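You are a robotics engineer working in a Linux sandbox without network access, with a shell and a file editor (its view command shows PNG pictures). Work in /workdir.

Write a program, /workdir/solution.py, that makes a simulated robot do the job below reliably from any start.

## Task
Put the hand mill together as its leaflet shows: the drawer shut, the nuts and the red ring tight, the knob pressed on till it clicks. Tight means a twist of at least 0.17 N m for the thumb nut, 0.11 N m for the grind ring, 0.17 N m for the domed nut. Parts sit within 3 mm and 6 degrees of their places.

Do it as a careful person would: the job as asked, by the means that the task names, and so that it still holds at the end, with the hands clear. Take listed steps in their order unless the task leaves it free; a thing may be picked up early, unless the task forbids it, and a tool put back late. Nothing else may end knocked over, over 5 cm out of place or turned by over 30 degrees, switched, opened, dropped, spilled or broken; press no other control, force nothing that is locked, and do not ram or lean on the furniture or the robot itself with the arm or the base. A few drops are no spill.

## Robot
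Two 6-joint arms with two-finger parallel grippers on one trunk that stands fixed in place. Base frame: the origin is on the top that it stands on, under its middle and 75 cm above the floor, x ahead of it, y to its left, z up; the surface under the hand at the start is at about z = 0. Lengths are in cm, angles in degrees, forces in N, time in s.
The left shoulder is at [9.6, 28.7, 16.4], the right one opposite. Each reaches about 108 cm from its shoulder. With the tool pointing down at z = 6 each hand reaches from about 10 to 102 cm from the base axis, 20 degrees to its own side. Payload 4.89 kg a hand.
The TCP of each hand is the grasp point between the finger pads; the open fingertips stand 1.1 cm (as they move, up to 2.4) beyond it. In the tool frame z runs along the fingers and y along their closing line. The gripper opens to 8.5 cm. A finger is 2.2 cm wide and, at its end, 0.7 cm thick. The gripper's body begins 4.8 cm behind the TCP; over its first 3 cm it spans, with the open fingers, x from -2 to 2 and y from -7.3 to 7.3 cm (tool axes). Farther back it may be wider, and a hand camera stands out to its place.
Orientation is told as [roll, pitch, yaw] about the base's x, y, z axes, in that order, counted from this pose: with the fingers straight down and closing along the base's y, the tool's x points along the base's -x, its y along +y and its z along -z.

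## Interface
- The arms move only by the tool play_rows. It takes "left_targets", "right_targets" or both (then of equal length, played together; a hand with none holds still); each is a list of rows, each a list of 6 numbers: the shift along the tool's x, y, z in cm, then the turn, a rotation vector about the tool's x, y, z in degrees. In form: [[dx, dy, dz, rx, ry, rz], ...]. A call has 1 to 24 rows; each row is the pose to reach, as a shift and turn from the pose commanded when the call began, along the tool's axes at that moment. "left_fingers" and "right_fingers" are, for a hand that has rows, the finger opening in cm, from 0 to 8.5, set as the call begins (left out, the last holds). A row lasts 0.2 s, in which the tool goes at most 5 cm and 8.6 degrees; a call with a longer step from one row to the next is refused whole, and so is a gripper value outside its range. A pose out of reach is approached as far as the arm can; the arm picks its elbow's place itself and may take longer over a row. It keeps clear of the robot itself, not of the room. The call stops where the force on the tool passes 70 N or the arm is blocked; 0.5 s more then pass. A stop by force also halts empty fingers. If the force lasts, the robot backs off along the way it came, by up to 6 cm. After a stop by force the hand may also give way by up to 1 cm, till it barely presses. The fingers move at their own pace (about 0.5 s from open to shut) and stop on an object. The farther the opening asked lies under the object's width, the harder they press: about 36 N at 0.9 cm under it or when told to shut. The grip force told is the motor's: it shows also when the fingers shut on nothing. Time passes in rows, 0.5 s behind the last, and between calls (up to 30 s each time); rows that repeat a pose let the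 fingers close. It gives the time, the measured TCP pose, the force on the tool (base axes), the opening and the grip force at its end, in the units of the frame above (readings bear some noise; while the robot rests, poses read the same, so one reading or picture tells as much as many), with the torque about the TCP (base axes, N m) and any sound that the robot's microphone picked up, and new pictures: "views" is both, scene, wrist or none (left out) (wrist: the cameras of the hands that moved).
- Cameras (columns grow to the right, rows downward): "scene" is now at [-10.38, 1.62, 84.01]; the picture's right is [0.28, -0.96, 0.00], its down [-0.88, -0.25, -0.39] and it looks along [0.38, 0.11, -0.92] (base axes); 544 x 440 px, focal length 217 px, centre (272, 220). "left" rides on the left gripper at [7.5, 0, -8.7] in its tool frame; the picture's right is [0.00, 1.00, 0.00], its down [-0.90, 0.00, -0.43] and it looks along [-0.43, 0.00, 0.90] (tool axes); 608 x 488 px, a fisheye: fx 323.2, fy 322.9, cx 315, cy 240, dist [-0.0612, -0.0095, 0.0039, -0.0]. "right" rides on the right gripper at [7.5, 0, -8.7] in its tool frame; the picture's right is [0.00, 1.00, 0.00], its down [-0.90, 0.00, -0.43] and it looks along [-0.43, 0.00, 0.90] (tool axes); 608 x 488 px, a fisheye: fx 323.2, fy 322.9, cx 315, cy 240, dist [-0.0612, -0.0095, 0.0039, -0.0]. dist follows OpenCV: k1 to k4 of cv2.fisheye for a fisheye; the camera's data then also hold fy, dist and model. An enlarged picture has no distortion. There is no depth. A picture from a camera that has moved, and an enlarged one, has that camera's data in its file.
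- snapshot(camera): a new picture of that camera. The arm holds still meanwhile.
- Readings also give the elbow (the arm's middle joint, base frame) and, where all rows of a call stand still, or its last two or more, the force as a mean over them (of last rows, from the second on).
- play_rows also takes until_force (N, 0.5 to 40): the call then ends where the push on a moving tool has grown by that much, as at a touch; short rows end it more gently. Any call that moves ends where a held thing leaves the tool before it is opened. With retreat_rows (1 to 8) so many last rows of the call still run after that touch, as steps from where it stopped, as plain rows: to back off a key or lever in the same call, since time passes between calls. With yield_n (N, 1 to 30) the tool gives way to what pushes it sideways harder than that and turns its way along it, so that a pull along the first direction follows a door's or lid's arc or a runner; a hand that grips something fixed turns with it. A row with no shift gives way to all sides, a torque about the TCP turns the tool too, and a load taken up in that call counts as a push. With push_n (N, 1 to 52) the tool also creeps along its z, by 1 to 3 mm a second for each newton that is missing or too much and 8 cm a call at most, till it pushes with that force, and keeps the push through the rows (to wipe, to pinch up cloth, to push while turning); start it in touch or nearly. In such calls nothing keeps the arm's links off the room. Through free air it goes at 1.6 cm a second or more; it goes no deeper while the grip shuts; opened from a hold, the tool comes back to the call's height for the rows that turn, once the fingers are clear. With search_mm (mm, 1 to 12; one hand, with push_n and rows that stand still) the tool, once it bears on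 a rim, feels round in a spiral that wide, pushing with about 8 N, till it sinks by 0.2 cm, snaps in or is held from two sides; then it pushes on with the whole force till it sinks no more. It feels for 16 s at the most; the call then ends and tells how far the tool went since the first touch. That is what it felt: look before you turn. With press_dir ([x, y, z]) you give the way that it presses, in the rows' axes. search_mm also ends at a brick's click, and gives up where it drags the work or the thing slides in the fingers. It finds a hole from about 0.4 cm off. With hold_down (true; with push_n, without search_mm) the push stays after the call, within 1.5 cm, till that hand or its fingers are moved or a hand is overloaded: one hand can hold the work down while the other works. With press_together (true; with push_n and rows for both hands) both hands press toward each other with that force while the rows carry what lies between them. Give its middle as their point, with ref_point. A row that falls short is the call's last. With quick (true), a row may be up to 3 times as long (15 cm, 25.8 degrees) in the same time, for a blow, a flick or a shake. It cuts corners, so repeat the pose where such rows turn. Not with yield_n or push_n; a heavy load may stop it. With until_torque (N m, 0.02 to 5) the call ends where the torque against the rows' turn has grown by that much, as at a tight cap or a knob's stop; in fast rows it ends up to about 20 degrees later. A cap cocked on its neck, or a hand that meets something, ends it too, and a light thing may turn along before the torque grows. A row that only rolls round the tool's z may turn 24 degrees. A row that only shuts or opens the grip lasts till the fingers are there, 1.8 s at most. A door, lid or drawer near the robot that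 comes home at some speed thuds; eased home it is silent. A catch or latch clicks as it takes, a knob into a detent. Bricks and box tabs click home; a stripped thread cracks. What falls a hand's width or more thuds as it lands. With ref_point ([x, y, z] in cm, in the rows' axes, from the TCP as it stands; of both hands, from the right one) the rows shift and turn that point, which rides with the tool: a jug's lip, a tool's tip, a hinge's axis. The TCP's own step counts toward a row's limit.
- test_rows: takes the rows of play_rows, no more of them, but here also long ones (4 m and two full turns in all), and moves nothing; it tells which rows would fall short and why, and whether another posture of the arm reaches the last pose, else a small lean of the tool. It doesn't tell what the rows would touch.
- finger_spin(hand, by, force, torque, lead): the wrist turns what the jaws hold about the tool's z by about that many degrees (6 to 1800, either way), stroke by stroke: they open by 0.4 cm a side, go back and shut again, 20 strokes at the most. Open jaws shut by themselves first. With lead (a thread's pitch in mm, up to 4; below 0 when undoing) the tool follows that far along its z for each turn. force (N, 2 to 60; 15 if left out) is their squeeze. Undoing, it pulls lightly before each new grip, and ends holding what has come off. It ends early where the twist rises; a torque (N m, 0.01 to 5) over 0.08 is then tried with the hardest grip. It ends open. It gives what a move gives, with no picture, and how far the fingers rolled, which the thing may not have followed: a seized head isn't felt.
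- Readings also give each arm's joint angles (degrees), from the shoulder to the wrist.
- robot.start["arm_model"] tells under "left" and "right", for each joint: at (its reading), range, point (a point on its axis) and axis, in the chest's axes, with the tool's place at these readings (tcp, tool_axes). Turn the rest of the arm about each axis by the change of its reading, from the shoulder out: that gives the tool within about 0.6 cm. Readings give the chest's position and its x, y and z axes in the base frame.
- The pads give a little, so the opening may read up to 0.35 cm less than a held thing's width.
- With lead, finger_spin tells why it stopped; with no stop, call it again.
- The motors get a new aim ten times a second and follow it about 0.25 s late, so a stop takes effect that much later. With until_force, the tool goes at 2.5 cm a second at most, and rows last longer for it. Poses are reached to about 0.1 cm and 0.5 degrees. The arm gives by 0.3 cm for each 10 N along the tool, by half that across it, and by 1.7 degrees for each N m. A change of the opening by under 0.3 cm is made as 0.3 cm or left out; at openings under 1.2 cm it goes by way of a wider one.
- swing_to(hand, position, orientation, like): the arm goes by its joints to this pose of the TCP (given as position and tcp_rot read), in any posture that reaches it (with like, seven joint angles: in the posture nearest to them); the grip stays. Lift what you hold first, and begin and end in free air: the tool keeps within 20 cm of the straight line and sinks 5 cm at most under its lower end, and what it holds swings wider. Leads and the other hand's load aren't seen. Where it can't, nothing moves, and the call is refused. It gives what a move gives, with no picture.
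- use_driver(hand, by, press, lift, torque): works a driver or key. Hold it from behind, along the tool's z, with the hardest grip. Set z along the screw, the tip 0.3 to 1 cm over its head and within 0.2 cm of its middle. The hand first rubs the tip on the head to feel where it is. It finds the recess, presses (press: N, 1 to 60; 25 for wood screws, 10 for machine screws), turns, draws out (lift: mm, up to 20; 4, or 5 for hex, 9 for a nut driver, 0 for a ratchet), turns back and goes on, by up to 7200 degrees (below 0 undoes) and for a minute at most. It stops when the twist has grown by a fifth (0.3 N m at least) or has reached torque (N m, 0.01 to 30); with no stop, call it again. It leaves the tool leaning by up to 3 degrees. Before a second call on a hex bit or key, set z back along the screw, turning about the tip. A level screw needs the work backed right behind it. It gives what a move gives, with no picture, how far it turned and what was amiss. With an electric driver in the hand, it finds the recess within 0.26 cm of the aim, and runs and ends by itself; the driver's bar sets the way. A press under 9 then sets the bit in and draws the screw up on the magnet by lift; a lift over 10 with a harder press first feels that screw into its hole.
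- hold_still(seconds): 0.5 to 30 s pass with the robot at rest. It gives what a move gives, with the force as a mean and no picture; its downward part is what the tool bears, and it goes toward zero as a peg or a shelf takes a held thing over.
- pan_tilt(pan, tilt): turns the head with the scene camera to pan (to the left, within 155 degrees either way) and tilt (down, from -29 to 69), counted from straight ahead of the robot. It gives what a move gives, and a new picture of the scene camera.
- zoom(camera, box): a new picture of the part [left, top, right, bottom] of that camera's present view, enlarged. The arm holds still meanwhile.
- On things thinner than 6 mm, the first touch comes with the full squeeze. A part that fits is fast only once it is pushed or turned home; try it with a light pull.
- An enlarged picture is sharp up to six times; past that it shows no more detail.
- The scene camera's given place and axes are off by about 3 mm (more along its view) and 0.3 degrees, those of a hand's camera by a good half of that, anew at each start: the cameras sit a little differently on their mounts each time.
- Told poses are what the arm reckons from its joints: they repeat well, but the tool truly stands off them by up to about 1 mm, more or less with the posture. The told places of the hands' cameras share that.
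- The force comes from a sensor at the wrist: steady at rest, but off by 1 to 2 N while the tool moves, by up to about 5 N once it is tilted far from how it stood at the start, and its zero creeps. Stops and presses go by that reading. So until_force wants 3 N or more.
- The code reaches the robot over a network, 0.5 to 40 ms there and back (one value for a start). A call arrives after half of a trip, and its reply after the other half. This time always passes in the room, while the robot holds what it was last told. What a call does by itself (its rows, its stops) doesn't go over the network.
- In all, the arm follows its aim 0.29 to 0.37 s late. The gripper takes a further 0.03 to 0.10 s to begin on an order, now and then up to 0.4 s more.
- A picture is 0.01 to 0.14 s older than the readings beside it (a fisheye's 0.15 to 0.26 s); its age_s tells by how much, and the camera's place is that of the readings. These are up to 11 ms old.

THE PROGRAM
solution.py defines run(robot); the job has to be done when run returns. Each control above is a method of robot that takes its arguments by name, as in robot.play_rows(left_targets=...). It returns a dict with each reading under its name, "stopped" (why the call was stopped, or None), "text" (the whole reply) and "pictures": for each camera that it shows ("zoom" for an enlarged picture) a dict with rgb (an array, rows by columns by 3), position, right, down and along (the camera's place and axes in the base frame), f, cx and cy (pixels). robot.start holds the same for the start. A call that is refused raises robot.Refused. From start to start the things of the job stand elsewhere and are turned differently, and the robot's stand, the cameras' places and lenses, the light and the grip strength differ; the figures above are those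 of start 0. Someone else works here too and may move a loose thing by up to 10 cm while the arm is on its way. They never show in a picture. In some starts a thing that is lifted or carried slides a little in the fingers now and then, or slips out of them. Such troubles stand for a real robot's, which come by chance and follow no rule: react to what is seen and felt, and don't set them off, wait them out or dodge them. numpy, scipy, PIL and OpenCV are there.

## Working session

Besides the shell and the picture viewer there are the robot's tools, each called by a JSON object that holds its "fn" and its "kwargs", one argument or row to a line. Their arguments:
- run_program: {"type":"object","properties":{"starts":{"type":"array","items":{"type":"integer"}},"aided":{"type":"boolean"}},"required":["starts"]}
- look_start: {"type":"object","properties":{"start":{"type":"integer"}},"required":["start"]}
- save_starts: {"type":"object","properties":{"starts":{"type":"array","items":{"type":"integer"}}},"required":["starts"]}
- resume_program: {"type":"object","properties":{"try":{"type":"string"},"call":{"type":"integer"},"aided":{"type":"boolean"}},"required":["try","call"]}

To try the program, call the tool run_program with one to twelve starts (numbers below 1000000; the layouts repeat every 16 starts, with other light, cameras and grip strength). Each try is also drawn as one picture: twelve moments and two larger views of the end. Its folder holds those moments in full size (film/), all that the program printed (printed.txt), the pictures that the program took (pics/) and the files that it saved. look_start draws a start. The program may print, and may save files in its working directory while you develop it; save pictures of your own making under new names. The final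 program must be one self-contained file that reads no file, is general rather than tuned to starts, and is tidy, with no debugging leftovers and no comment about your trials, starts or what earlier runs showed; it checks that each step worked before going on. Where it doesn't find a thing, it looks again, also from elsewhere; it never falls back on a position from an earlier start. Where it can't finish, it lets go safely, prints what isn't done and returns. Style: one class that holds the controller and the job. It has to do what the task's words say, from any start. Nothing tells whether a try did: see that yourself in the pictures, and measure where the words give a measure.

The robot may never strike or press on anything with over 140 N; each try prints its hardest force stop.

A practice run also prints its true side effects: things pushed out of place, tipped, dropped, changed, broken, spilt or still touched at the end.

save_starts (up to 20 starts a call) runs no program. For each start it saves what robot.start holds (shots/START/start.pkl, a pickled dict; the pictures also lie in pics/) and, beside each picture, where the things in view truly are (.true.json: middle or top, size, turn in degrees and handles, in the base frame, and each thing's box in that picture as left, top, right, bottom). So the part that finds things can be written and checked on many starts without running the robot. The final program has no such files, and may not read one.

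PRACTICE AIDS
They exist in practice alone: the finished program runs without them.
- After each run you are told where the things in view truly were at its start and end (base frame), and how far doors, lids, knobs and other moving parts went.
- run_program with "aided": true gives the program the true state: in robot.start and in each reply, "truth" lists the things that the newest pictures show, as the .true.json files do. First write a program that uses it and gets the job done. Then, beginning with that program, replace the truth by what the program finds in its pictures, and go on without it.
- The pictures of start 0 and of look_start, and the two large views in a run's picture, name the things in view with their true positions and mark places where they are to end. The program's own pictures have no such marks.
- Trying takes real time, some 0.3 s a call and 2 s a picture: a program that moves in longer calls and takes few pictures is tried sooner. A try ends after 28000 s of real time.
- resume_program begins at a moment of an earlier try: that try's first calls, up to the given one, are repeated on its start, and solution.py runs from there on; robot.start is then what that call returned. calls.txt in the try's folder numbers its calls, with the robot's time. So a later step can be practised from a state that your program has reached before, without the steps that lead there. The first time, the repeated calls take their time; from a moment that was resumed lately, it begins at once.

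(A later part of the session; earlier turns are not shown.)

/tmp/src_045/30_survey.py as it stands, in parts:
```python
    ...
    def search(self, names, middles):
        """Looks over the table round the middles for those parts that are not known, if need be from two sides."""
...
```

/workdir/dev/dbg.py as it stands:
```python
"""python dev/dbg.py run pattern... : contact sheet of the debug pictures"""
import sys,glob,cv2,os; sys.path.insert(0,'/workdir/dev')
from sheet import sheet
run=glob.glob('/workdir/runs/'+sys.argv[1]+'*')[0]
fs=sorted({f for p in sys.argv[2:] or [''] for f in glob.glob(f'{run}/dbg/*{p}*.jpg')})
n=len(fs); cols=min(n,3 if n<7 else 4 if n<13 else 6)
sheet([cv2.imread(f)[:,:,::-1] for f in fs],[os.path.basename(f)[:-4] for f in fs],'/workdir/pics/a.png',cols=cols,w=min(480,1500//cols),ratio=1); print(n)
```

```bash
cd /workdir; sed -n '/STEP 16/,$p' runs/063_start162/log.txt | cut -c1-200 | head -40; echo ======171;  sed -n '/STEP 7/,$p' runs/063_start171/log.txt | cut -c1-200 | head -44
```

```text
#560 1239s/1185 STEP 16 screw the domed nut tight
#560 1239s/1186 plan dome right lean 0 cost 0.65 [19.16 2.42 2.73 y-123.9 t180.0] [26.54 14.63 20.34 y-115.3 t180.0]
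#562 1242s/1188 last look dome [19.11 2.35 0.01 y-78.9 t0.0] share 0.59 moved [-0.05 -0.07 -0.  ] [ 0. -0.  0.] | true err [-0.01  0.05  0.04] yaw 80 tilt 0
#567 1250s/1192 in hand dome [19.09 2.35 6.51 y56.3 t0.1] share 0.66 moved [ 0.04 -0.    0.01] [ 0. -0. -0.] | true err [ 0.01  0.05 -0.06] yaw 80 tilt 1
  STOP 568 play_rows stopped in row 5 (right hand): the held thing left the tool; the commanded pose is now the measured one
  NOTE 568 heard: thud
trying again: the right hand did not arrive: stopped in row 5 (right hand): the held thing left the tool; the commanded pose is now the measured one
#584 1289s/1211 candidates dome [27.41 -2.12 0.00 y0.0 t0.0] 0.43 [30.87 23.53 -0.00 y0.0 t0.0] 0.12 [19.03 21.86 0.00 y-0.0 t0.0] 0.08
#589 1300s/1219 judge dome 2 r [27.54 -2.22 2.01 y-146.3 t162.5] score 0.90 lead 0.26 colour 0.48 | true err [ 0.1  -0.09 -0.3 ] yaw 88 tilt 180
#589 1300s/1220 shift dome right -120 [25.76 -1.44 2.85 y-35.9 t134.7] [21.27 -2.64 3.26 y180.0 t150.0]
#592 1312s/1225 last look dome [27.53 -2.20 2.01 y-146.3 t162.5] share 0.35 moved [-0.01  0.02 -0.  ] [-0. -0. -0.] | true err [ 0.11 -0.11 -0.3 ] yaw 88 tilt 180
trying again: the dome was missed
#606 1336s/1239 candidates dome [28.55 -1.78 0.00 y0.0 t0.0] 0.32 [29.45 -2.15 1.40 y-0.0 t0.0] 0.07
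#610 1346s/1248 judge dome 2 r [28.63 -1.79 1.69 y1.2 t162.1] score 1.34 lead 0.38 colour 0.40 | true err [-0.03  0.05  0.02] yaw 61 tilt 162
trying again: there is no way to take the dome
#623 1387s/1276 candidates dome [28.68 -2.01 -0.00 y-0.0 t0.0] 0.37 [29.34 -1.31 1.40 y0.0 t0.0] 0.21
#627 1395s/1285 judge dome 2 l [28.67 -1.73 1.73 y12.4 t160.2] score 1.11 lead 0.25 colour 0.37 | true err [-0.13  0.01 -0.03] yaw 61 tilt 162
trying again: there is no way to take the dome
#640 1444s/1320 candidates dome [28.63 -2.03 -0.00 y-0.0 t0.0] 0.38 [29.23 -1.36 1.40 y-0.0 t0.0] 0.10
#644 1451s/1332 judge dome 2 l [28.65 -1.76 1.76 y-0.5 t162.2] score 1.36 lead 0.39 colour 0.42 | true err [-0.05  0.02 -0.05] yaw 61 tilt 162
trying again: there is no way to take the dome
#654 1488s/1364 candidates dome [28.86 -1.95 0.00 y-0.0 t0.0] 0.39 [29.39 -1.39 1.40 y-0.0 t0.0] 0.13
#661 1509s/1377 judge dome 2 r [28.61 -1.81 1.77 y-1.3 t161.4] score 1.46 lead 0.37 colour 0.43 | true err [-0.01  0.08 -0.06] yaw 61 tilt 162
trying again: there is no way to take the dome
#673 1552s/1410 candidates dome [28.75 -1.88 0.00 y0.0 t0.0] 0.41 [29.29 -1.40 1.40 y0.0 t0.0] 0.20
#677 1561s/1420 judge dome 2 l [28.69 -1.71 1.71 y1.4 t162.7] score 1.21 lead 0.28 colour 0.34 | true err [-0.1  -0.04 -0.  ] yaw 61 tilt 162
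trying again: there is no way to take the dome
Stopped because there is no way to take the dome. Not done: screw the domed nut tight; press the knob on; set the crank along the bridge; see that the drawer is shut.
#683 1590s/1438 END
======171
#282 739s/800 STEP 7 put the burr in
#282 739s/807 plan burr right lean 30 cost 1.525 [29.96 24.19 3.09 y-74.4 t150.0] [35.23 12.64 9.78 y178.9 t150.0]
#286 754s/813 last look burr [30.07 23.67 -0.01 y-104.4 t0.0] share 0.78 moved [-0.06  0.09  0.01] [0. 0. 0.] | true err [ 0.03 -0.07  0.01] yaw 4 tilt 0
trying again: the burr was met too early
#301 783s/829 candidates burr [30.14 23.61 0.00 y0.0 t0.0] 0.28 [36.56 28.34 -0.00 y0.0 t0.0] 0.18 [41.19 15.56 -0.00 y0.0 t0.0] 0.10 [32.44 21.03 -0.00 y0.0 t0.0] 0.10
#306 794s/837 judge burr 2 l [30.09 23.58 -0.01 y8.8 t0.0] score 0.66 lead 0.49 colour 0.21 | true err [0.01 0.02 0.01] yaw 4 tilt 0
#308 802s/843 judge burr 3 l [30.10 23.58 -0.02 y-177.6 t0.0] score 0.50 lead 0.48 colour 0.24 | true err [-0.    0.02  0.02] yaw 4 tilt 0
#313 817s/853 judge burr 2 l [36.28 26.70 1.90 y170.1 t62.9] score 0.14 lead 0.08 colour -0.05 | true err [-6.32 -3.89 -1.41] yaw 4 tilt 0
#319 835s/867 judge burr 2 l [42.44 14.42 2.02 y-93.6 t64.7] score 0.14 lead 0.55 colour 0.00 | true err [-11.53   9.12  -1.5 ] yaw 4 tilt 0
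#323 848s/875 judge burr 2 l [30.96 20.40 2.07 y1.8 t62.3] score 0.19 lead 0.62 colour -0.00 | true err [-0.88  3.99 -1.58] yaw 4 tilt 0
#330 866s/885 candidates burr [32.04 20.57 0.00 y-0.0 t0.0] 0.07 [40.70 16.88 7.20 y-0.0 t0.0] 0.06 [33.24 14.96 7.20 y-0.0 t0.0] 0.06 [42.74 18.03 -0.00 y-0.0 t0.0] 0.05
#334 873s/893 judge burr 2 r [41.67 17.29 2.15 y178.7 t63.7] score 0.13 lead 0.23 colour 0.11 | true err [-11.59   5.51  -1.65] yaw 4 tilt 0
#339 888s/903 judge burr 2 r [34.65 13.11 9.49 y-168.1 t92.7] score 0.07 lead 0.21 colour -0.00 | true err [-4.36  9.61 -8.54] yaw 4 tilt 0
#345 909s/915 judge burr 2 l [42.84 16.61 2.11 y-91.2 t89.9] score 0.31 lead 0.60 colour 0.07 | true err [-11.84   6.97  -1.21] yaw 4 tilt 0
#350 921s/924 judge burr 2 l [30.45 19.21 2.26 y-0.3 t90.3] score 0.11 lead 0.24 colour -0.01 | true err [-0.35  5.29 -1.35] yaw 4 tilt 0
#368 975s/951 candidates burr [37.00 28.17 0.00 y0.0 t0.0] 0.11 [40.63 8.64 0.00 y0.0 t0.0] 0.10 [6.06 0.49 -0.00 y-0.0 t0.0] 0.10 [11.31 -32.41 -0.00 y-0.0 t0.0] 0.08
#372 984s/959 judge burr 2 r [38.70 9.99 2.04 y73.4 t89.2] score 0.12 lead 0.10 colour -0.00 | true err [-9.46 13.86 -1.15] yaw 4 tilt 0
#377 1000s/967 judge burr 2 r [6.17 1.23 2.55 y96.8 t135.9] score 0.01 lead 0.49 colour 0.08 | true err [23.31 22.29 -1.  ] yaw 4 tilt 0
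#385 1029s/979 judge burr 2 l [10.07 -33.24 1.58 y-12.2 t40.2] score 0.07 lead 0.26 colour -0.07 | true err [20.15 57.41 -1.37] yaw 4 tilt 0
#392 1050s/990 judge burr 2 r [11.52 35.54 1.29 y-136.1 t43.4] score 0.12 lead 0.00 colour -0.06 | true err [ 19.01 -12.38  -1.04] yaw 4 tilt 0
#406 1086s/1009 candidates burr [30.50 23.71 -0.00 y-0.0 t0.0] 0.26 [-3.69 1.56 0.00 y0.0 t0.0] 0.14 [6.31 1.12 -0.00 y0.0 t0.0] 0.12 [10.49 -34.14 0.00 y-0.0 t0.0] 0.12
#411 1098s/1016 judge burr 2 l [30.10 23.59 -0.01 y-88.7 t0.0] score 0.67 lead 0.49 colour 0.29 | true err [-0.    0.01  0.01] yaw 4 tilt 0
#415 1107s/1023 judge burr 2 l [-3.11 3.57 1.68 y39.1 t42.0] score 0.07 lead 0.21 colour -0.06 | true err [32.83 20.5  -1.45] yaw 4 tilt 0
#422 1138s/1045 judge burr 2 r [10.99 -35.93 2.86 y136.3 t136.5] score 0.12 lead 0.55 colour -0.01 | true err [18.69 59.08 -1.31] yaw 4 tilt 0
#428 1158s/1056 judge burr 2 r [29.27 21.52 2.37 y1.5 t91.0] score 0.11 lead 0.33 colour -0.29 | true err [ 0.8   2.97 -1.46] yaw 4 tilt 0
#428 1158s/1059 plan burr right lean 30 cost 1.525 [29.77 24.13 3.09 y-58.7 t150.0] [33.96 12.67 9.78 y-1.1 t150.0]
#430 1166s/1063 last look burr [30.06 23.69 -0.01 y-88.7 t0.0] share 0.82 moved [-0.04  0.1   0.01] [0. 0. 0.] | true err [ 0.04 -0.09  0.01] yaw 4 tilt 0
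#435 1180s/1070 in hand burr [30.22 23.60 5.64 y121.3 t0.2] share 0.04 moved [-0.07  0.   -0.  ] [0. 0. 0.] | true err [ 1.28 -2.5  -5.64] yaw -12 tilt 0
trying again: the burr has slipped
#453 1221s/1088 candidates burr [31.55 22.46 -0.00 y-0.0 t0.0] 0.11 [28.86 23.34 -0.00 y0.0 t0.0] 0.09 [42.69 19.67 -0.00 y-0.0 t0.0] 0.09 [42.86 14.40 -0.00 y0.0 t0.0] 0.08
#458 1232s/1095 judge burr 2 l [31.50 21.14 0.01 y-115.4 t0.0] score 0.44 lead 0.62 colour 0.07 | true err [-0.   -0.04 -0.01] yaw -12 tilt 0
#463 1244s/1103 judge burr 2 l [30.29 24.67 1.05 y164.0 t15.2] score 0.09 lead 0.07 colour 0.02 | true err [ 1.14 -3.8  -1.02] yaw -12 tilt 0
#468 1259s/1111 judge burr 2 l [43.03 19.25 2.28 y84.7 t91.6] score 0.13 lead 0.04 colour -0.24 | true err [-12.42   1.94  -1.35] yaw -12 tilt 0
#472 1268s/1117 judge burr 2 l [42.72 13.92 1.81 y96.7 t66.3] score 0.14 lead 0.28 colour 0.02 | true err [-12.04   7.08  -1.28] yaw -12 tilt 0
#479 1286s/1125 candidates burr [31.67 20.62 0.00 y-0.0 t0.0] 0.15 [28.68 19.47 -0.00 y-0.0 t0.0] 0.08 [32.60 17.83 7.20 y0.0 t0.0] 0.07 [41.12 8.88 -0.00 y0.0 t0.0] 0.06
#485 1302s/1133 judge burr 2 l [26.79 18.02 1.84 y86.3 t61.3] score 0.08 lead 0.02 colour -0.03 | true err [ 3.93  3.13 -1.37] yaw -12 tilt 0
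#491 1323s/1145 judge burr 2 l [39.71 15.42 2.15 y95.8 t90.8] score 0.13 lead 0.22 colour -0.04 | true err [-9.11  5.59 -1.24] yaw -12 tilt 0
#496 1336s/1153 judge burr 2 l [39.66 18.77 2.08 y169.2 t89.8] score 0.03 lead 0.08 colour 0.10 | true err [-8.33  1.45 -1.18] yaw -12 tilt 0
#500 1344s/1161 judge burr 2 l [30.21 17.36 2.07 y178.5 t93.5] score 0.18 lead 0.26 colour -0.05 | true err [ 1.26  2.84 -1.11] yaw -12 tilt 0
#519 1408s/1188 candidates burr [40.65 8.61 -0.00 y-0.0 t0.0] 0.14 [-4.73 1.13 0.00 y0.0 t0.0] 0.13 [30.61 28.26 -0.00 y-0.0 t0.0] 0.12 [5.56 0.66 0.00 y-0.0 t0.0] 0.12
#523 1416s/1194 judge burr 2 l [30.23 28.25 2.10 y-134.1 t90.0] score 0.31 lead 0.05 colour 0.01 | true err [ 1.92 -7.77 -1.2 ] yaw -12 tilt 0
#528 1428s/1202 judge burr 2 l [34.09 29.76 1.80 y-36.4 t63.5] score 0.13 lead 0.20 colour 0.06 | true err [-2.11 -8.01 -1.3 ] yaw -12 tilt 0
#533 1443s/1212 judge burr 2 l [45.57 16.84 2.09 y-94.4 t90.6] score 0.06 lead 0.01 colour -0.03 | true err [-13.18   4.19  -1.18] yaw -12 tilt 0
#537 1451s/1219 judge burr 2 l [38.76 9.88 1.98 y73.7 t89.9] score 0.11 lead 0.01 colour -0.01 | true err [-8.12 11.48 -1.09] yaw -12 tilt 0
```

```bash
cd /workdir; grep "tip spindle\|STEP" runs/063_start2008/log.txt | cut -c1-150 | sed -n '6,42p'; sed -n '/^#701 /,/trying again: the collar has/p' runs/063_start2008/log.txt | cut -c1-200; grep -n "shift\|spot\|hopper" runs/063_start171/log.txt | cut -c1-190 | head -20; python - <<'E'
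import glob,re,numpy as np
a={True:[],False:[]}
for f in glob.glob('/workdir/runs/0[56][0-9]_*/log.txt'):
    step=0
    for l in open(f):
        if m:=re.search(r'STEP (\d+)',l): step=int(m[1])
        if m:=re.search(r'tip spindle .* t([\d.]+)\] share ([\d.]+)',l):
            if float(m[2])>.3: a[step>9].append(float(m[1]))
for k,v in a.items(): print('bridge' if k else 'free',len(v),np.percentile(v,[50,90,97,99,99.7,100]))
E
```

```text
#179 468s/613 STEP 5 put the spindle in
#201 504s/645 tip spindle [31.58 12.70 5.39 y130.4 t0.2] share 0.75 moved [ 0.02  0.01 -0.  ] [-0.22 -0.02 -0.  ] | true err [-0.07 -0.02  0.01] yaw -
#201 504s/645 STEP 6 put the cone in
#231 566s/688 tip spindle [31.54 12.67 5.37 y130.5 t0.2] share 0.81 moved [-0.01  0.05 -0.  ] [ 0.14 -0.1  -0.  ] | true err [-0.03  0.03  0.03] yaw -
#244 594s/707 tip spindle [31.53 12.66 5.38 y130.5 t0.2] share 0.73 moved [-0. -0. -0.] [-0.08  0.06  0.  ] | true err [-0.02  0.02  0.02] yaw -44 til
#244 594s/707 STEP 7 put the burr in
#253 613s/726 tip spindle [31.58 12.69 5.37 y130.4 t0.1] share 0.77 moved [-0.  0. -0.] [ 0.19 -0.03  0.  ] | true err [-0.07  0.02  0.03] yaw -44 til
#277 654s/755 tip spindle [31.54 12.64 5.37 y130.4 t0.2] share 0.64 moved [ 0. -0. -0.] [-0.05 -0.13  0.  ] | true err [-0.01  0.05  0.03] yaw -44 til
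#277 654s/755 STEP 8 put the hopper in
#286 670s/767 tip spindle [31.54 12.64 5.36 y130.4 t0.2] share 0.71 moved [-0. -0. -0.] [-0.11  0.07 -0.  ] | true err [-0.02  0.04  0.04] yaw -44 til
#300 698s/783 tip spindle [31.55 12.67 5.38 y130.4 t0.2] share 0.78 moved [ 0.  0. -0.] [ 0.13 -0.05 -0.  ] | true err [-0.03  0.03  0.02] yaw -44 til
#300 698s/783 STEP 9 put the bridge in
#309 715s/794 tip spindle [31.52 12.65 5.37 y130.5 t0.2] share 0.81 moved [-0.  0.  0.] [-0.17  0.15 -0.  ] | true err [-0.02  0.02  0.03] yaw -44 til
#344 792s/861 tip spindle [31.52 12.65 5.36 y130.5 t0.2] share 0.76 moved [-0.  0.  0.] [ 0.01  0.01 -0.  ] | true err [-0.02  0.03  0.04] yaw -44 til
#371 837s/903 tip spindle [31.41 12.65 5.37 y130.6 t2.3] share 0.70 moved [0.01 0.   0.  ] [ 0.18 -2.23  0.  ] | true err [0.04 0.05 0.04] yaw -44 til
#406 912s/964 tip spindle [31.38 12.62 5.37 y130.7 t2.3] share 0.70 moved [ 0.  0. -0.] [-0.03  0.01 -0.  ] | true err [0.07 0.08 0.04] yaw -44 tilt 2
#427 945s/992 tip spindle [31.45 12.69 5.41 y130.7 t3.2] share 0.40 moved [0.01 0.   0.  ] [-0.05 -0.96 -0.  ] | true err [ 0.31  0.   -0.  ] yaw -44 
#427 945s/992 STEP 10 screw the first nut tight
#460 1013s/1027 tip spindle [31.48 12.78 5.37 y130.7 t2.6] share 0.37 moved [-0.01  0.01  0.  ] [1.35 1.03 0.  ] | true err [0.16 0.07 0.04] yaw -44 t
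#515 1141s/1129 STEP 11 screw the second nut tight
#526 1164s/1139 tip spindle [31.39 12.84 5.36 y129.7 t3.7] share 0.49 moved [0.01 0.   0.  ] [ 0.76 -0.84  0.  ] | true err [0.35 0.29 0.05] yaw -45 t
#590 1300s/1261 STEP 12 screw the ring tight
#599 1313s/1270 tip spindle [31.43 12.67 5.34 y129.0 t3.0] share 0.29 moved [-0. -0. -0.] [-0.42  0.45 -0.  ] | true err [0.26 0.21 0.07] yaw -46 tilt
#645 1407s/1360 STEP 13 put the spring on
#654 1423s/1369 tip spindle [31.33 12.64 5.34 y128.0 t3.2] share 0.18 moved [-0. -0. -0.] [-0.21  0.36  0.  ] | true err [0.38 0.25 0.07] yaw -45 tilt
#679 1463s/1407 tip spindle [31.39 12.64 5.39 y128.0 t4.6] share 0.61 moved [0.   0.01 0.  ] [ 0.71 -0.68 -0.  ] | true err [0.43 0.35 0.03] yaw -44 t
#679 1463s/1407 STEP 14 put the collar on
#689 1481s/1417 tip spindle [31.37 12.70 5.38 y127.9 t4.0] share 0.24 moved [-0. -0. -0.] [-0.65  0.3   0.  ] | true err [0.42 0.22 0.03] yaw -44 tilt
#715 1529s/1465 tip spindle [31.40 12.71 5.34 y128.0 t3.6] share 0.26 moved [-0.   -0.01 -0.  ] [-0.85  0.64  0.  ] | true err [0.26 0.09 0.07] yaw -4
#741 1576s/1514 tip spindle [31.42 12.74 5.37 y128.0 t4.0] share 0.27 moved [-0.   -0.01 -0.  ] [-0.67  0.31  0.  ] | true err [0.27 0.18 0.05] yaw -3
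#768 1614s/1553 tip spindle [31.42 12.78 5.38 y128.0 t4.2] share 0.57 moved [-0.01  0.   -0.  ] [0.37 0.88 0.  ] | true err [0.21 0.25 0.04] yaw -38 t
#773 1625s/1558 tip spindle [31.35 12.61 5.39 y127.9 t3.5] share 0.29 moved [-0.   -0.01 -0.  ] [-0.72  0.25 -0.  ] | true err [0.24 0.34 0.02] yaw -3
#776 1628s/1561 tip spindle [31.38 12.65 5.34 y127.9 t5.3] share 0.07 moved [ 0.01  0.   -0.  ] [ 0.14 -1.34 -0.  ] | true err [0.39 0.4  0.09] yaw -3
#783 1636s/1565 tip spindle [31.40 12.67 5.38 y128.0 t3.9] share 0.26 moved [-0.  0. -0.] [0.03 0.39 0.  ] | true err [0.18 0.37 0.04] yaw -38 tilt 0
#786 1640s/1568 tip spindle [31.33 12.65 5.38 y128.1 t3.3] share 0.23 moved [-0.01  0.   -0.  ] [0.08 1.76 0.  ] | true err [0.1  0.4  0.03] yaw -38 t
#790 1650s/1573 tip spindle [31.37 12.76 5.39 y127.9 t3.3] share 0.37 moved [-0. -0. -0.] [-0.61  0.58  0.01] | true err [0.19 0.21 0.02] yaw -38 tilt
#911 1937s/1720 tip spindle [31.44 12.79 5.39 y128.0 t4.8] share 0.53 moved [0.01 0.01 0.  ] [ 0.97 -1.05  0.  ] | true err [0.23 0.29 0.03] yaw -38 t
#701 1497s/1432 lowered collar 2.82 [30.58, 12.25, 20.76] [0.1, 0.0, 53.1] F [-0.6, -0.5, -0.2] T [0.07, -0.11, 0.01] o 2.15 43.3
#703 1500s/1434 lowered collar 2.82 [30.62, 12.29, 20.76] [0.1, 0.0, 53.1] F [-0.3, -0.4, 0.6] T [0.06, -0.07, 0.03] o 2.15 42.6
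#705 1502s/1437 lowered collar 2.82 [30.62, 12.29, 20.76] [0.1, 0.0, 53.1] F [-1.0, -0.3, -1.0] T [0.02, -0.18, 0.03] o 2.15 42.8
#706 1519s/1456 felt [30.71, 12.43, 20.71] [0.1, 0.0, 53.1] F [-3.7, -0.2, 5.9] T [0.0, -0.08, 0.01] o 2.15 43.2 the right tool went since the first touch: [0.14, 0.18, -0.04]
#708 1521s/1458 lowered collar 2.79 [30.75, 12.37, 20.73] [0.2, -0.1, 52.4] F [-1.5, 0.2, -1.0] T [-0.03, -0.22, 0.02] o 2.15 42.7
#710 1523s/1460 lowered collar 2.80 [30.76, 12.42, 20.74] [0.2, -0.1, 52.4] F [-0.5, -0.4, -0.8] T [0.03, -0.08, 0.02] o 2.15 43.2
#712 1525s/1462 lowered collar 2.80 [30.77, 12.42, 20.74] [0.2, -0.1, 52.4] F [-0.1, -0.4, 0.5] T [0.06, -0.06, 0.01] o 2.15 43.1
#715 1529s/1465 mill case [31.37 12.70 -0.05 y97.9 t0.0] share 0.91 moved [ 0.03  0.01 -0.04] [ 0.   -0.    0.01] | true err [-0.07 -0.1   0.09] yaw 98 tilt 0
#715 1529s/1465 tip spindle [31.40 12.71 5.34 y128.0 t3.6] share 0.26 moved [-0.   -0.01 -0.  ] [-0.85  0.64  0.  ] | true err [0.26 0.09 0.07] yaw -40 tilt 0
#716 1529s/1466 in hand collar [36.77 19.91 20.16 y52.9 t0.3] share 0.54 moved [-0.05  0.   -0.01] [ 0.   -0.03  0.  ] | true err [-0.07 -0.11  0.03] yaw 130 tilt 7
#720 1535s/1469 lowered collar 2.84 [30.67, 12.21, 20.73] [-0.2, 0.2, 52.9] F [-0.6, 0.2, 0.1] T [-0.02, -0.1, 0.04] o 2.15 42.8
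#722 1537s/1471 lowered collar 2.83 [30.61, 12.21, 20.72] [-0.2, 0.3, 52.9] F [-0.7, -0.5, -0.4] T [0.07, -0.1, 0.05] o 2.15 43.0
#724 1539s/1474 lowered collar 2.83 [30.68, 12.18, 20.72] [-0.3, 0.1, 52.9] F [-0.8, -0.1, -1.2] T [0.03, -0.11, 0.02] o 2.15 43.1
#725 1542s/1477 felt [30.7, 12.23, 20.7] [-0.3, -0.3, 52.9] F [-1.1, 0.0, 7.2] T [-0.01, -0.2, 0.01] o 2.15 42.8
#727 1545s/1478 lowered collar 2.75 [30.57, 12.15, 20.64] [0.0, 0.0, 52.9] F [-0.9, -0.1, -2.0] T [-0.01, -0.14, 0.02] o 2.15 42.9
#729 1547s/1480 lowered collar 2.69 [30.58, 12.18, 20.58] [0.0, 0.0, 52.9] F [-1.0, -0.1, -1.6] T [0.03, -0.18, 0.05] o 2.15 42.7
#731 1549s/1482 lowered collar 2.69 [30.63, 12.13, 20.58] [0.0, 0.0, 52.9] F [-0.4, -0.4, -1.3] T [0.07, -0.1, 0.03] o 2.15 42.8
#732 1566s/1505 felt [30.79, 12.04, 20.41] [0.1, -0.1, 53.1] F [-3.2, 0.8, 6.1] T [0.04, -0.14, 0.03] o 2.15 42.4 the right tool went since the first touch: [0.09, -0.16, -0.15]
#734 1568s/1507 lowered collar 2.48 [30.77, 12.01, 20.37] [-0.4, 0.1, 52.7] F [-0.6, 0.2, -0.8] T [-0.04, -0.09, 0.01] o 2.15 42.8
#736 1571s/1509 lowered collar 2.48 [30.79, 11.95, 20.37] [-0.3, 0.1, 52.7] F [-1.0, 0.2, -0.3] T [-0.01, -0.14, 0.02] o 2.15 43.1
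#738 1573s/1511 lowered collar 2.49 [30.75, 11.98, 20.38] [-0.3, 0.1, 52.7] F [-1.1, -0.2, -1.2] T [0.03, -0.18, 0.03] o 2.15 42.9
#741 1576s/1514 mill case [31.39 12.72 -0.02 y97.9 t0.0] share 0.91 moved [0.02 0.03 0.03] [-0.   -0.    0.02] | true err [ 0.01 -0.02  0.06] yaw 98 tilt 0
#741 1576s/1514 tip spindle [31.42 12.74 5.37 y128.0 t4.0] share 0.27 moved [-0.   -0.01 -0.  ] [-0.67  0.31  0.  ] | true err [0.27 0.18 0.05] yaw -38 tilt 0
#742 1576s/1515 in hand collar [36.81 19.99 20.18 y52.6 t0.2] share 0.39 moved [-0.1  0.   0. ] [ 0. -0.  0.] | true err [-0.11 -0.19  0.11] yaw 131 tilt 28
#746 1583s/1519 lowered collar 2.51 [30.67, 12.25, 20.43] [0.0, 0.2, 52.7] F [-0.3, -0.2, -0.3] T [0.01, -0.08, 0.02] o 2.15 42.6
#748 1585s/1521 lowered collar 2.51 [30.69, 12.3, 20.43] [0.0, 0.2, 52.7] F [-1.3, -0.2, 0.7] T [0.0, -0.2, 0.03] o 2.15 42.3
#750 1588s/1524 lowered collar 2.51 [30.66, 12.27, 20.43] [0.0, 0.0, 52.7] F [-0.9, 0.1, 0.4] T [-0.02, -0.15, 0.0] o 2.15 42.7
#751 1591s/1528 felt [30.72, 12.25, 20.35] [0.3, 0.0, 53.2] F [-0.3, -0.3, 6.2] T [0.03, -0.07, 0.03] o 2.15 42.7
#753 1593s/1530 lowered collar 2.46 [30.65, 12.23, 20.38] [0.3, 0.2, 53.2] F [-0.4, 0.2, 1.3] T [-0.04, -0.09, 0.01] o 2.15 42.4
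#755 1595s/1533 lowered collar 2.47 [30.67, 12.25, 20.39] [0.3, 0.2, 53.2] F [-0.5, 0.0, 0.9] T [-0.02, -0.08, 0.01] o 2.15 43.1
#757 1597s/1535 lowered collar 2.46 [30.6, 12.17, 20.38] [0.3, 0.2, 53.2] F [-1.3, -0.7, -0.5] T [0.1, -0.19, 0.02] o 2.15 42.7
  STOP 758 play_rows stopped in row 2 (right hand): it sank and bears again, or is held from two sides; the commanded pose is now the measured one
#758 1604s/1544 felt [30.32, 11.8, 18.12] [0.2, -0.2, 52.6] F [-0.9, -0.9, -0.3] T [0.08, -0.09, 0.0] o 2.15 43.1 the right tool went since the first touch: [-0.29, -0.4, -2.13] stopped in row 2 (righ
#760 1606s/1547 lowered collar 0.21 [30.32, 11.8, 18.13] [0.2, -0.3, 52.6] F [-1.1, -0.8, 0.3] T [0.08, -0.15, 0.02] o 2.15 42.3
#762 1608s/1549 lowered collar 0.19 [30.31, 11.8, 18.11] [0.2, -0.2, 52.7] F [-1.2, -0.8, -0.4] T [0.05, -0.13, 0.0] o 2.15 42.4
#768 1614s/1553 mill case [31.39 12.76 -0.01 y97.9 t0.0] share 0.75 moved [0.01 0.04 0.01] [ 0. -0.  0.] | true err [ 0.01 -0.06  0.05] yaw 98 tilt 0
#768 1614s/1553 tip spindle [31.42 12.78 5.38 y128.0 t4.2] share 0.57 moved [-0.01  0.   -0.  ] [0.37 0.88 0.  ] | true err [0.21 0.25 0.04] yaw -38 tilt 0
#768 1614s/1553 sits collar [31.34 12.76 15.14 y97.9 t0.1] share 0.41 moved [-0.05  0.01 -0.1 ] [-0.09  0.06  0.  ] | true err [-1.64 -0.16 -6.25] yaw 155 tilt 139
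#773 1625s/1558 mill case [31.33 12.60 0.00 y97.9 t0.0] share 0.86 moved [-0.07 -0.16  0.01] [-0.01  0.   -0.03] | true err [0.07 0.1  0.04] yaw 98 tilt 0
#773 1625s/1558 tip spindle [31.35 12.61 5.39 y127.9 t3.5] share 0.29 moved [-0.   -0.01 -0.  ] [-0.72  0.25 -0.  ] | true err [0.24 0.34 0.02] yaw -38 tilt 0
#773 1625s/1558 sits collar [31.27 12.85 15.15 y97.9 t0.1] share 0.32 moved [-0.06  0.25 -0.1 ] [-0.07  0.04  0.  ] | true err [-1.57 -0.25 -6.26] yaw 155 tilt 139
#776 1628s/1561 mill case [31.35 12.63 -0.05 y97.9 t0.0] share 0.42 moved [ 0.02  0.03 -0.05] [ 0.   -0.   -0.02] | true err [0.05 0.07 0.09] yaw 98 tilt 0
#776 1628s/1561 tip spindle [31.38 12.65 5.34 y127.9 t5.3] share 0.07 moved [ 0.01  0.   -0.  ] [ 0.14 -1.34 -0.  ] | true err [0.39 0.4  0.09] yaw -38 tilt 0
#776 1628s/1561 sits collar [31.17 12.87 15.10 y97.9 t0.2] share 0.31 moved [-0.18  0.24 -0.1 ] [-0.16 -0.15 -0.  ] | true err [-1.47 -0.27 -6.21] yaw 155 tilt 139
trying again: the collar has not stayed in its place
23:#87 238s/193 candidates hopper [29.77 13.85 0.00 y0.0 t0.0] 0.43 [-5.68 14.55 0.00 y0.0 t0.0] 0.08 [34.71 16.06 -0.00 y0.0 t0.0] 0.04
24:#93 255s/217 judge hopper 2 l [29.78 13.78 -0.03 y75.0 t0.0] score 1.06 lead 0.74 colour 0.33 | true err [0.02 0.02 0.03] yaw -119 tilt 0
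53:#180 510s/665 spot [34.12 12.60 0.00 y-92.7 t0.0] [('hopper', True), ('case', True)] []
54:#180 510s/665 shift hopper right 0 [29.78 13.78 3.75 y-120.0 t180.0] [38.62 24.60 3.78 y-120.0 t180.0]
55:#184 546s/675 last look hopper [29.77 13.87 -0.02 y75.0 t0.0] share 0.70 moved [-0.01  0.09  0.01] [ 0.   -0.01  0.  ] | true err [ 0.03 -0.07  0.02] yaw -119 tilt 0
56:#189 555s/679 in hand hopper [29.67 13.82 6.46 y60.0 t0.3] share 0.74 moved [ 0.14  0.02 -0.05] [-0.02  0.27  0.  ] | true err [ 0.03 -0.03 -0.06] yaw -119 tilt 0
57:#192 560s/682 lowered hopper 0.04 [38.76, 24.74, 3.85] [0.2, -0.4, 60.0] F [0.3, 0.1, 1.7] T [-0.01, 0.02, 0.02] o 7.76 33.0
58:#198 569s/696 judge hopper 2 r [38.71 24.69 0.01 y91.1 t0.0] score 1.02 lead 0.72 colour 0.41 | true err [-0.02  0.01 -0.01] yaw -119 tilt 0
59:#198 569s/696 shift case right 0 [9.17 7.57 11.43 y-77.7 t180.0] [34.37 17.90 11.41 y177.3 t180.0]
232:Stopped because the burr is nowhere to be seen. Not done: put the burr in; put the hopper in; put the bridge in; screw the first nut tight; screw the second nut tight; screw the ring tig
bridge 434 [0.3   0.7   1.901 4.2   4.6   4.8  ]
free 409 [0.2 0.4 0.5 0.6 2.3 3.2]
```

```bash
cd /workdir; ls runs/063_start171/dbg | grep jpg | awk -F_ '$2>=282 && $2<=460' | paste -sd' ' | cut -c1-1500; python dev/dbg.py 063_start171 _286_ _306_ _411_ _430_ _435_ _458_
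```

```text
151_282_mill_case.jpg 153_282_tip_spindle.jpg 155_282_sits_cone.jpg 157_286_last_look_burr.jpg 160_306_judge_burr.jpg 161_306_judge_burr.jpg 163_308_judge_burr.jpg 165_313_judge_burr.jpg 166_313_judge_burr.jpg 168_319_judge_burr.jpg 169_319_judge_burr.jpg 171_323_judge_burr.jpg 172_323_judge_burr.jpg 174_334_judge_burr.jpg 175_334_judge_burr.jpg 177_339_judge_burr.jpg 178_339_judge_burr.jpg 180_345_judge_burr.jpg 181_345_judge_burr.jpg 183_350_judge_burr.jpg 184_350_judge_burr.jpg 187_372_judge_burr.jpg 188_372_judge_burr.jpg 190_377_judge_burr.jpg 191_377_judge_burr.jpg 193_385_judge_burr.jpg 194_385_judge_burr.jpg 196_392_judge_burr.jpg 197_392_judge_burr.jpg 200_411_judge_burr.jpg 201_411_judge_burr.jpg 203_415_judge_burr.jpg 204_415_judge_burr.jpg 206_422_judge_burr.jpg 207_422_judge_burr.jpg 209_428_judge_burr.jpg 210_428_judge_burr.jpg 212_430_last_look_burr.jpg 214_435_in_hand_burr.jpg 217_458_judge_burr.jpg 218_458_judge_burr.jpg
9
```

View /workdir/pics/a.png

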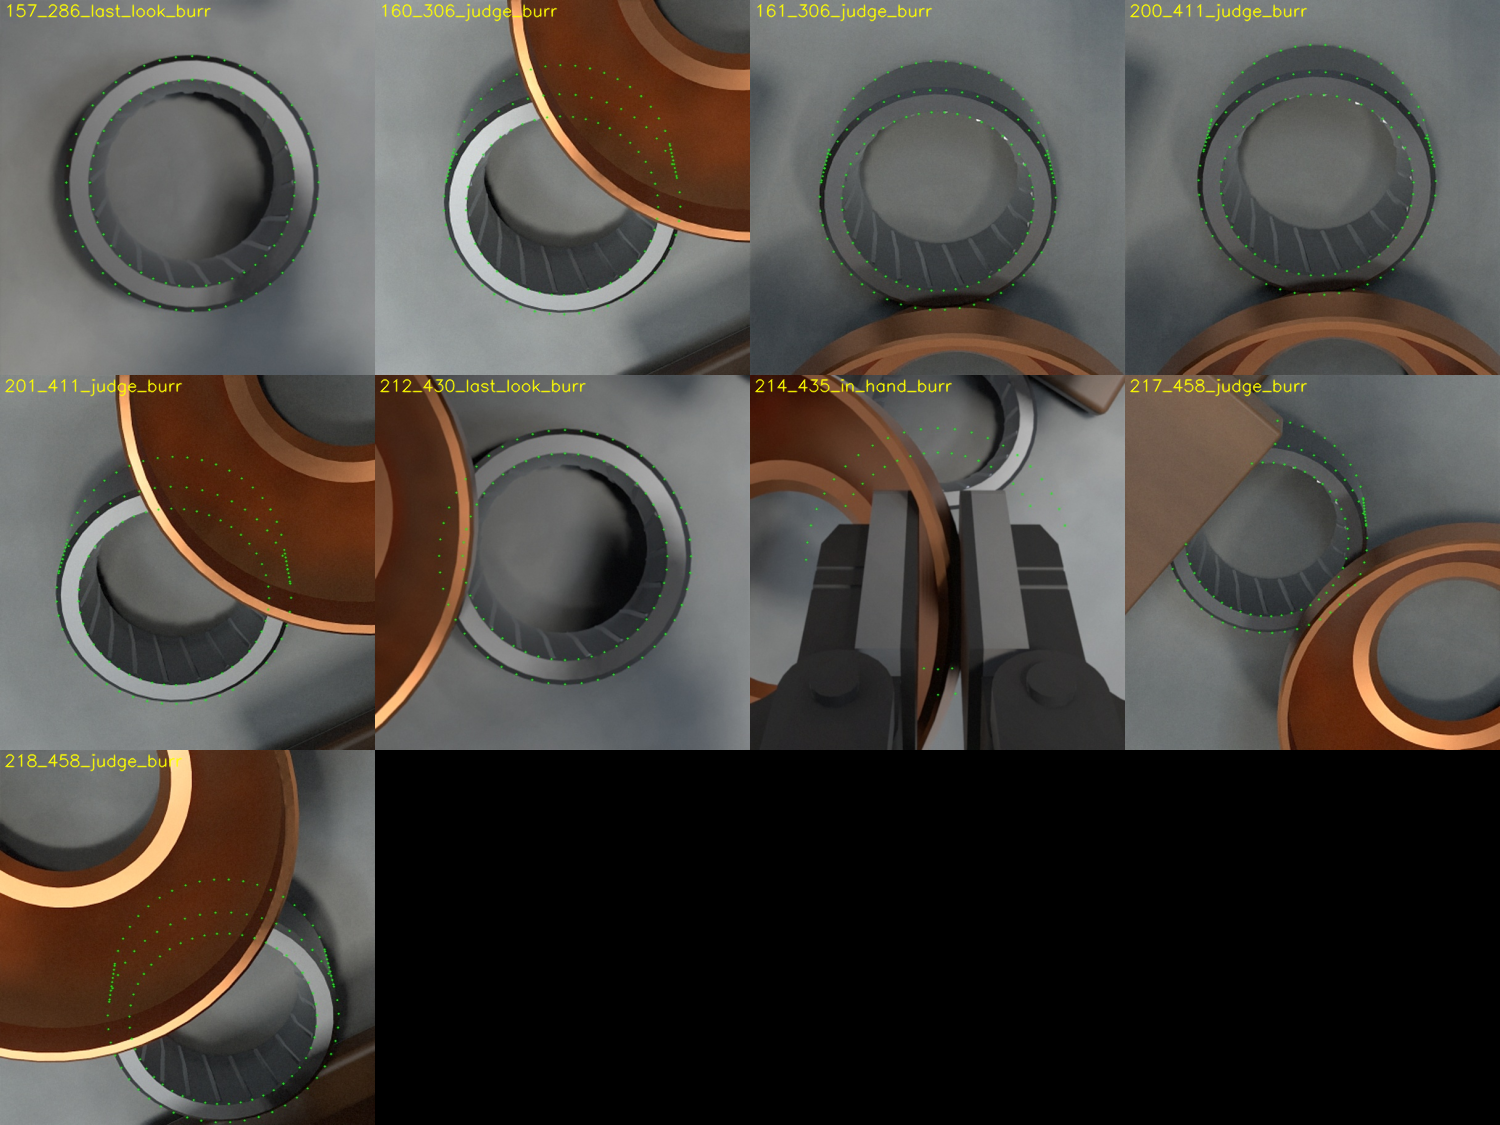

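```bash
cd /workdir; sed -n 120,138p src/20_fit.py; sed -n 1,62p src/03_arm.py; sed -n 107,131p src/03_arm.py; sed -n '160,170p' runs/063_start169/calls.txt; ls runs/063_start169/film; cat dev/mock.py | head -40 | cut -c1-240
```

```text
                np.clip(places[best], -99, 99) * 2 ** level / scale, clear[best], np.linalg.norm(along, axis=1) / scale)

    def fit(self, form, pose, views, give, reaches, screens=(), axes=np.eye(3), about=(0, 0, 0), mount_give=0.0):
        """Draws the pose to the edges in the views. give: how freely it may shift along the axes and turn about
        them, round its point about; mount_give: the same for the camera on its mount.
        Returns the pose and the share of its edges that are seen there."""
        basis, mount = np.kron(np.eye(2), axes) * give, np.eye(6) * mount_give
        total, share = np.zeros(12), 0.0
        for reach in reaches:
            parts, pivot = [], carry(pose, about)
            for view in views:
                slopes, *rest = self.edge_equations(form, pose, view, reach, screens, pivot)
                lever = np.radians(np.cross(pivot - view.pose[:3, 3], slopes[:, :3]))
                camera = -np.hstack([slopes[:, :3], slopes[:, 3:] + lever]) @ np.kron(np.eye(2), view.pose[:3, :3])
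                parts.append([np.hstack([slopes @ basis, camera @ mount]), *rest])
            slopes, gaps, clear, lengths = (np.concatenate(p) for p in zip(*parts))
            if len(gaps) < 8:
                return pose, 0.0
            step = np.zeros(12)
# ------------------------------------------------------------------ the arms, as balls
# The figures are those of the right arm; the left one is its mirror image.
SHOULDER = np.array([6.0, -42.0, 16.4])
UPPER_ARM, FOREARM, WRIST_SIDE, WRIST_OUT, HAND_LENGTH = 42.5, 39.2, 13.4, 10.0, 24.2
JOINT_RANGE = np.array([[-60, -80, 12, -60, 18, -170], [150, 100, 158, 265, 162, 170]])
SHOULDER_BALLS, UPPER_BALLS = 14, 22
ARM_BERTH = np.outer(np.repeat((0.9, 2.3, 0.5), (29, 14, 18)), (0, 0, 0, 1))  # upper arm, forearm, wrist
BASES = np.array([[6, y, z, r] for y in (-42, 42) for z, r in ((2, 7.7), (8, 6.2), (14, 6.2), (19, 6.2))])
MAST = np.array([[x, 0, z, 4.6 if z < 18 else 3.6] for x, z in np.linspace((1, 1), (-13, 81), 21)])
OTHER = {"left": "right", "right": "left"}
MIRROR = {"left": np.array([1, -1, 1, 1]), "right": np.ones(4)}
HAND_CAMERA = frame((7.535, 0, -8.705), -25.5 * Y) @ frame(turn=90 * Z)


def joints_for(hand, poses, slack=0):
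    """The joint angles for these tool poses, elbow up; not a number where there are none within the range."""
    poses = np.asarray(poses) * np.outer(MIRROR[hand], MIRROR[hand])
    x, z = poses[..., :3, 0], poses[..., :3, 2]
    wrist = poses[..., :3, 3] - HAND_LENGTH * z - SHOULDER
    with np.errstate(invalid="ignore"):
        pan = np.arctan2(wrist[..., 1], wrist[..., 0]) - np.arcsin(WRIST_SIDE / np.hypot(wrist[..., 0], wrist[..., 1]))
        ahead, side = heading(np.degrees(pan)), heading(np.degrees(pan) + 90)
        out = unit(np.cross(z, side))
        end = wrist - WRIST_OUT * out
        far, high = dot(end, ahead), end[..., 2]
        elbow = np.arccos((far ** 2 + high ** 2 - UPPER_ARM ** 2 - FOREARM ** 2) / (2 * UPPER_ARM * FOREARM))
        lift = np.arctan2(far, high) - np.arctan2(FOREARM * np.sin(elbow), UPPER_ARM + FOREARM * np.cos(elbow))
        bend = (lift + elbow + np.arctan2(out[..., 2], dot(out, ahead)) + 1.3) % (2 * np.pi) - 1.3
        roll = np.arctan2(dot(np.cross(x, out), z), -dot(x, out))
        joints = np.degrees(np.stack([pan, lift, elbow, bend, np.arccos(dot(z, side)), roll], -1))
    inside = ((joints > JOINT_RANGE[0] - slack) & (joints < JOINT_RANGE[1] + slack)).all(-1, keepdims=True)
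    return np.where(inside, joints, np.nan)


def arm_at(hand, joints):
    """The tool poses at these joint angles, and the arm's balls (x, y, z, radius)."""
    pan, lift, elbow, bend, nod, roll = np.radians(np.moveaxis(joints, -1, 0))[..., None]
    ahead, side = heading(joints[..., 0]), heading(joints[..., 0] + 90)
    upper, lower, out = (np.sin(a) * ahead + np.cos(a) * Z
                         for a in (lift, lift + elbow, lift + elbow - bend + np.pi / 2))
    z = np.sin(nod) * np.cross(side, out) + np.cos(nod) * side
    x = -np.cos(roll) * out - np.sin(roll) * np.cross(z, out)
    knee = SHOULDER + UPPER_ARM * upper
    end = knee + FOREARM * lower
    wrist = end + WRIST_SIDE * side + WRIST_OUT * out
    poses = np.zeros((*z.shape[:-1], 4, 4))
    poses[..., :3, :], poses[..., 3, 3] = np.stack([x, np.cross(z, x), z, wrist + HAND_LENGTH * z], -1), 1
    limbs = ((SHOULDER + 0 * side, side, 0, 16.5, 6.2), (SHOULDER + 13.8 * side, upper, 3, UPPER_ARM, 5.6),
             (knee, side, 0, 16.5, 6.4), (knee + 0.7 * side, lower, 3, FOREARM, 4.6), (end, side, -2, 13, 4.4),
             (wrist, out, -12.5, 0, 4.4), (wrist, z, -2.5, 9, 4.2))
    balls = []
    for start, way, low, high, radius in limbs:
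        centres = start[..., None, :] + np.linspace(low, high, int((high - low) / 3) + 2)[:, None] * way[..., None, :]
        balls.append(np.concatenate([centres, np.full_like(centres[..., :1], radius)], -1))
    return poses * np.outer(MIRROR[hand], MIRROR[hand]), np.concatenate(balls, -2) * MIRROR[hand]


def looking_at(target, far, yaw, lean):
    """The tool's pose that has the target so far off in the middle of its camera's view."""
    return hand_pose(target, yaw, lean) @ frame(-carry(HAND_CAMERA, far * unit([0, -0.08, 1])))




def covers(balls, points, eye, margin):
    """For each point and ball: whether the ball, grown by the margin, lies between the point and the eye."""
    rays, centres = points - eye, balls[:, :3] - eye
    lengths = np.linalg.norm(rays, axis=1, keepdims=True)
    along = rays @ centres.T / lengths
    nearest = np.clip(along, 0, lengths)
    return dot(centres, centres) - nearest * (2 * along - nearest) < (balls[:, 3] + margin) ** 2


def behind(balls, points, eye, margin):
    return covers(balls, points, eye, margin).any(1)


def strain(joints):
    """How awkward these postures are."""
    return (((joints - JOINT_RANGE.mean(0)) / np.ptp(JOINT_RANGE, axis=0) * 2) ** 4).sum(-1) * 0.6


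def crossing(hand, place):
    """How awkward it is for the hand to reach over to a place on the other's side."""
    return max(place[1] * MIRROR[hand][1], 0) / 80


160 469.8 s play_rows
161 469.8 s zoom
162 474.0 s play_rows
163 474.0 s zoom
164 484.3 s play_rows
165 489.7 s play_rows
166 491.0 s play_rows
167 492.0 s play_rows
168 495.5 s play_rows
169 495.5 s zoom
170 498.0 s play_rows
00_0s.png
01_43s.png
02_103s.png
03_159s.png
04_233s.png
05_382s.png
06_546s.png
07_841s.png
08_987s.png
09_1158s.png
10_1426s.png
11_1648s.png
"""kinematic stand-in for the robot, for planning tests"""
import pickle, numpy as np
from scipy.spatial.transform import Rotation
class Mock:
    class Refused(Exception): pass
    def __init__(s, ns, start=0):
        s.ns = ns; s.start = pickle.load(open(f"/workdir/shots/{start % 16}/start.pkl", "rb")); s.now = dict(s.start); s.now.pop("pictures")
        s.pose = {h: ns["frame"](s.now[h + "_position"], Rotation.from_euler("xyz", s.now[h + "_tcp_rot"], degrees=True).as_matrix() * [-1, 1, -1]) for h in ("left", "right")}
        s.width = {h: 0 for h in s.pose}; s.log = []
    def put(s, h, P):
        s.pose[h] = P; j = s.ns["joints_for"](h, [P])[0]
        s.now[h + "_position"] = P[:3, 3].round(2); s.now[h + "_tcp_rot"] = Rotation.from_matrix(P[:3, :3] * [-1, 1, -1]).as_euler("xyz", degrees=True).round(2)
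        if np.isfinite(j).all(): s.now[h + "_joint angles"] = np.insert(j, 2, 0)
        else: print("   MOCK: out of joint range", h, P[:3, 3])
    def reply(s, **k): return {**s.now, "stopped": None, "text": "", **k}
    def play_rows(s, **a):
        for h in s.pose:
            rows = a.get(h + "_targets")
            if rows:
                assert 1 <= len(rows) <= 24
                P0 = prev = s.pose[h]
                for r in rows:
                    P = P0 @ s.ns["frame"](r[:3], r[3:]); d, t = s.ns["gap"](prev, P)
                    assert d <= 5 and (t <= 8.6 or t <= 24 and d < 1e-4), (d, t)
                    prev = P; s.log.append((h, P, s.now[h + "_opening"]))
                s.put(h, P); s.now["time_s"] += .5 + .2 * len(rows)
                if a.get(h + "_fingers") is not None: s.now[h + "_opening"] = max(a[h + "_fingers"], s.width[h])
        return s.reply()
    def hold_still(s, seconds): s.now["time_s"] += seconds + .5; return s.reply()
    def shot(s, camera):
        p = dict(s.start["pictures"][camera])
        if camera != "scene":
            P = s.pose[camera] @ s.ns["HAND_CAMERA"]; p.update(right=P[:3, 0], down=P[:3, 1], along=P[:3, 2], position=P[:3, 3])
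        return p
    def snapshot(s, camera): return s.reply(pictures={camera: s.shot(camera)})
    def zoom(s, camera, box): return s.reply(pictures={"zoom": s.shot(camera)})
    def pan_tilt(s, pan, tilt): return s.snapshot("scene")
```

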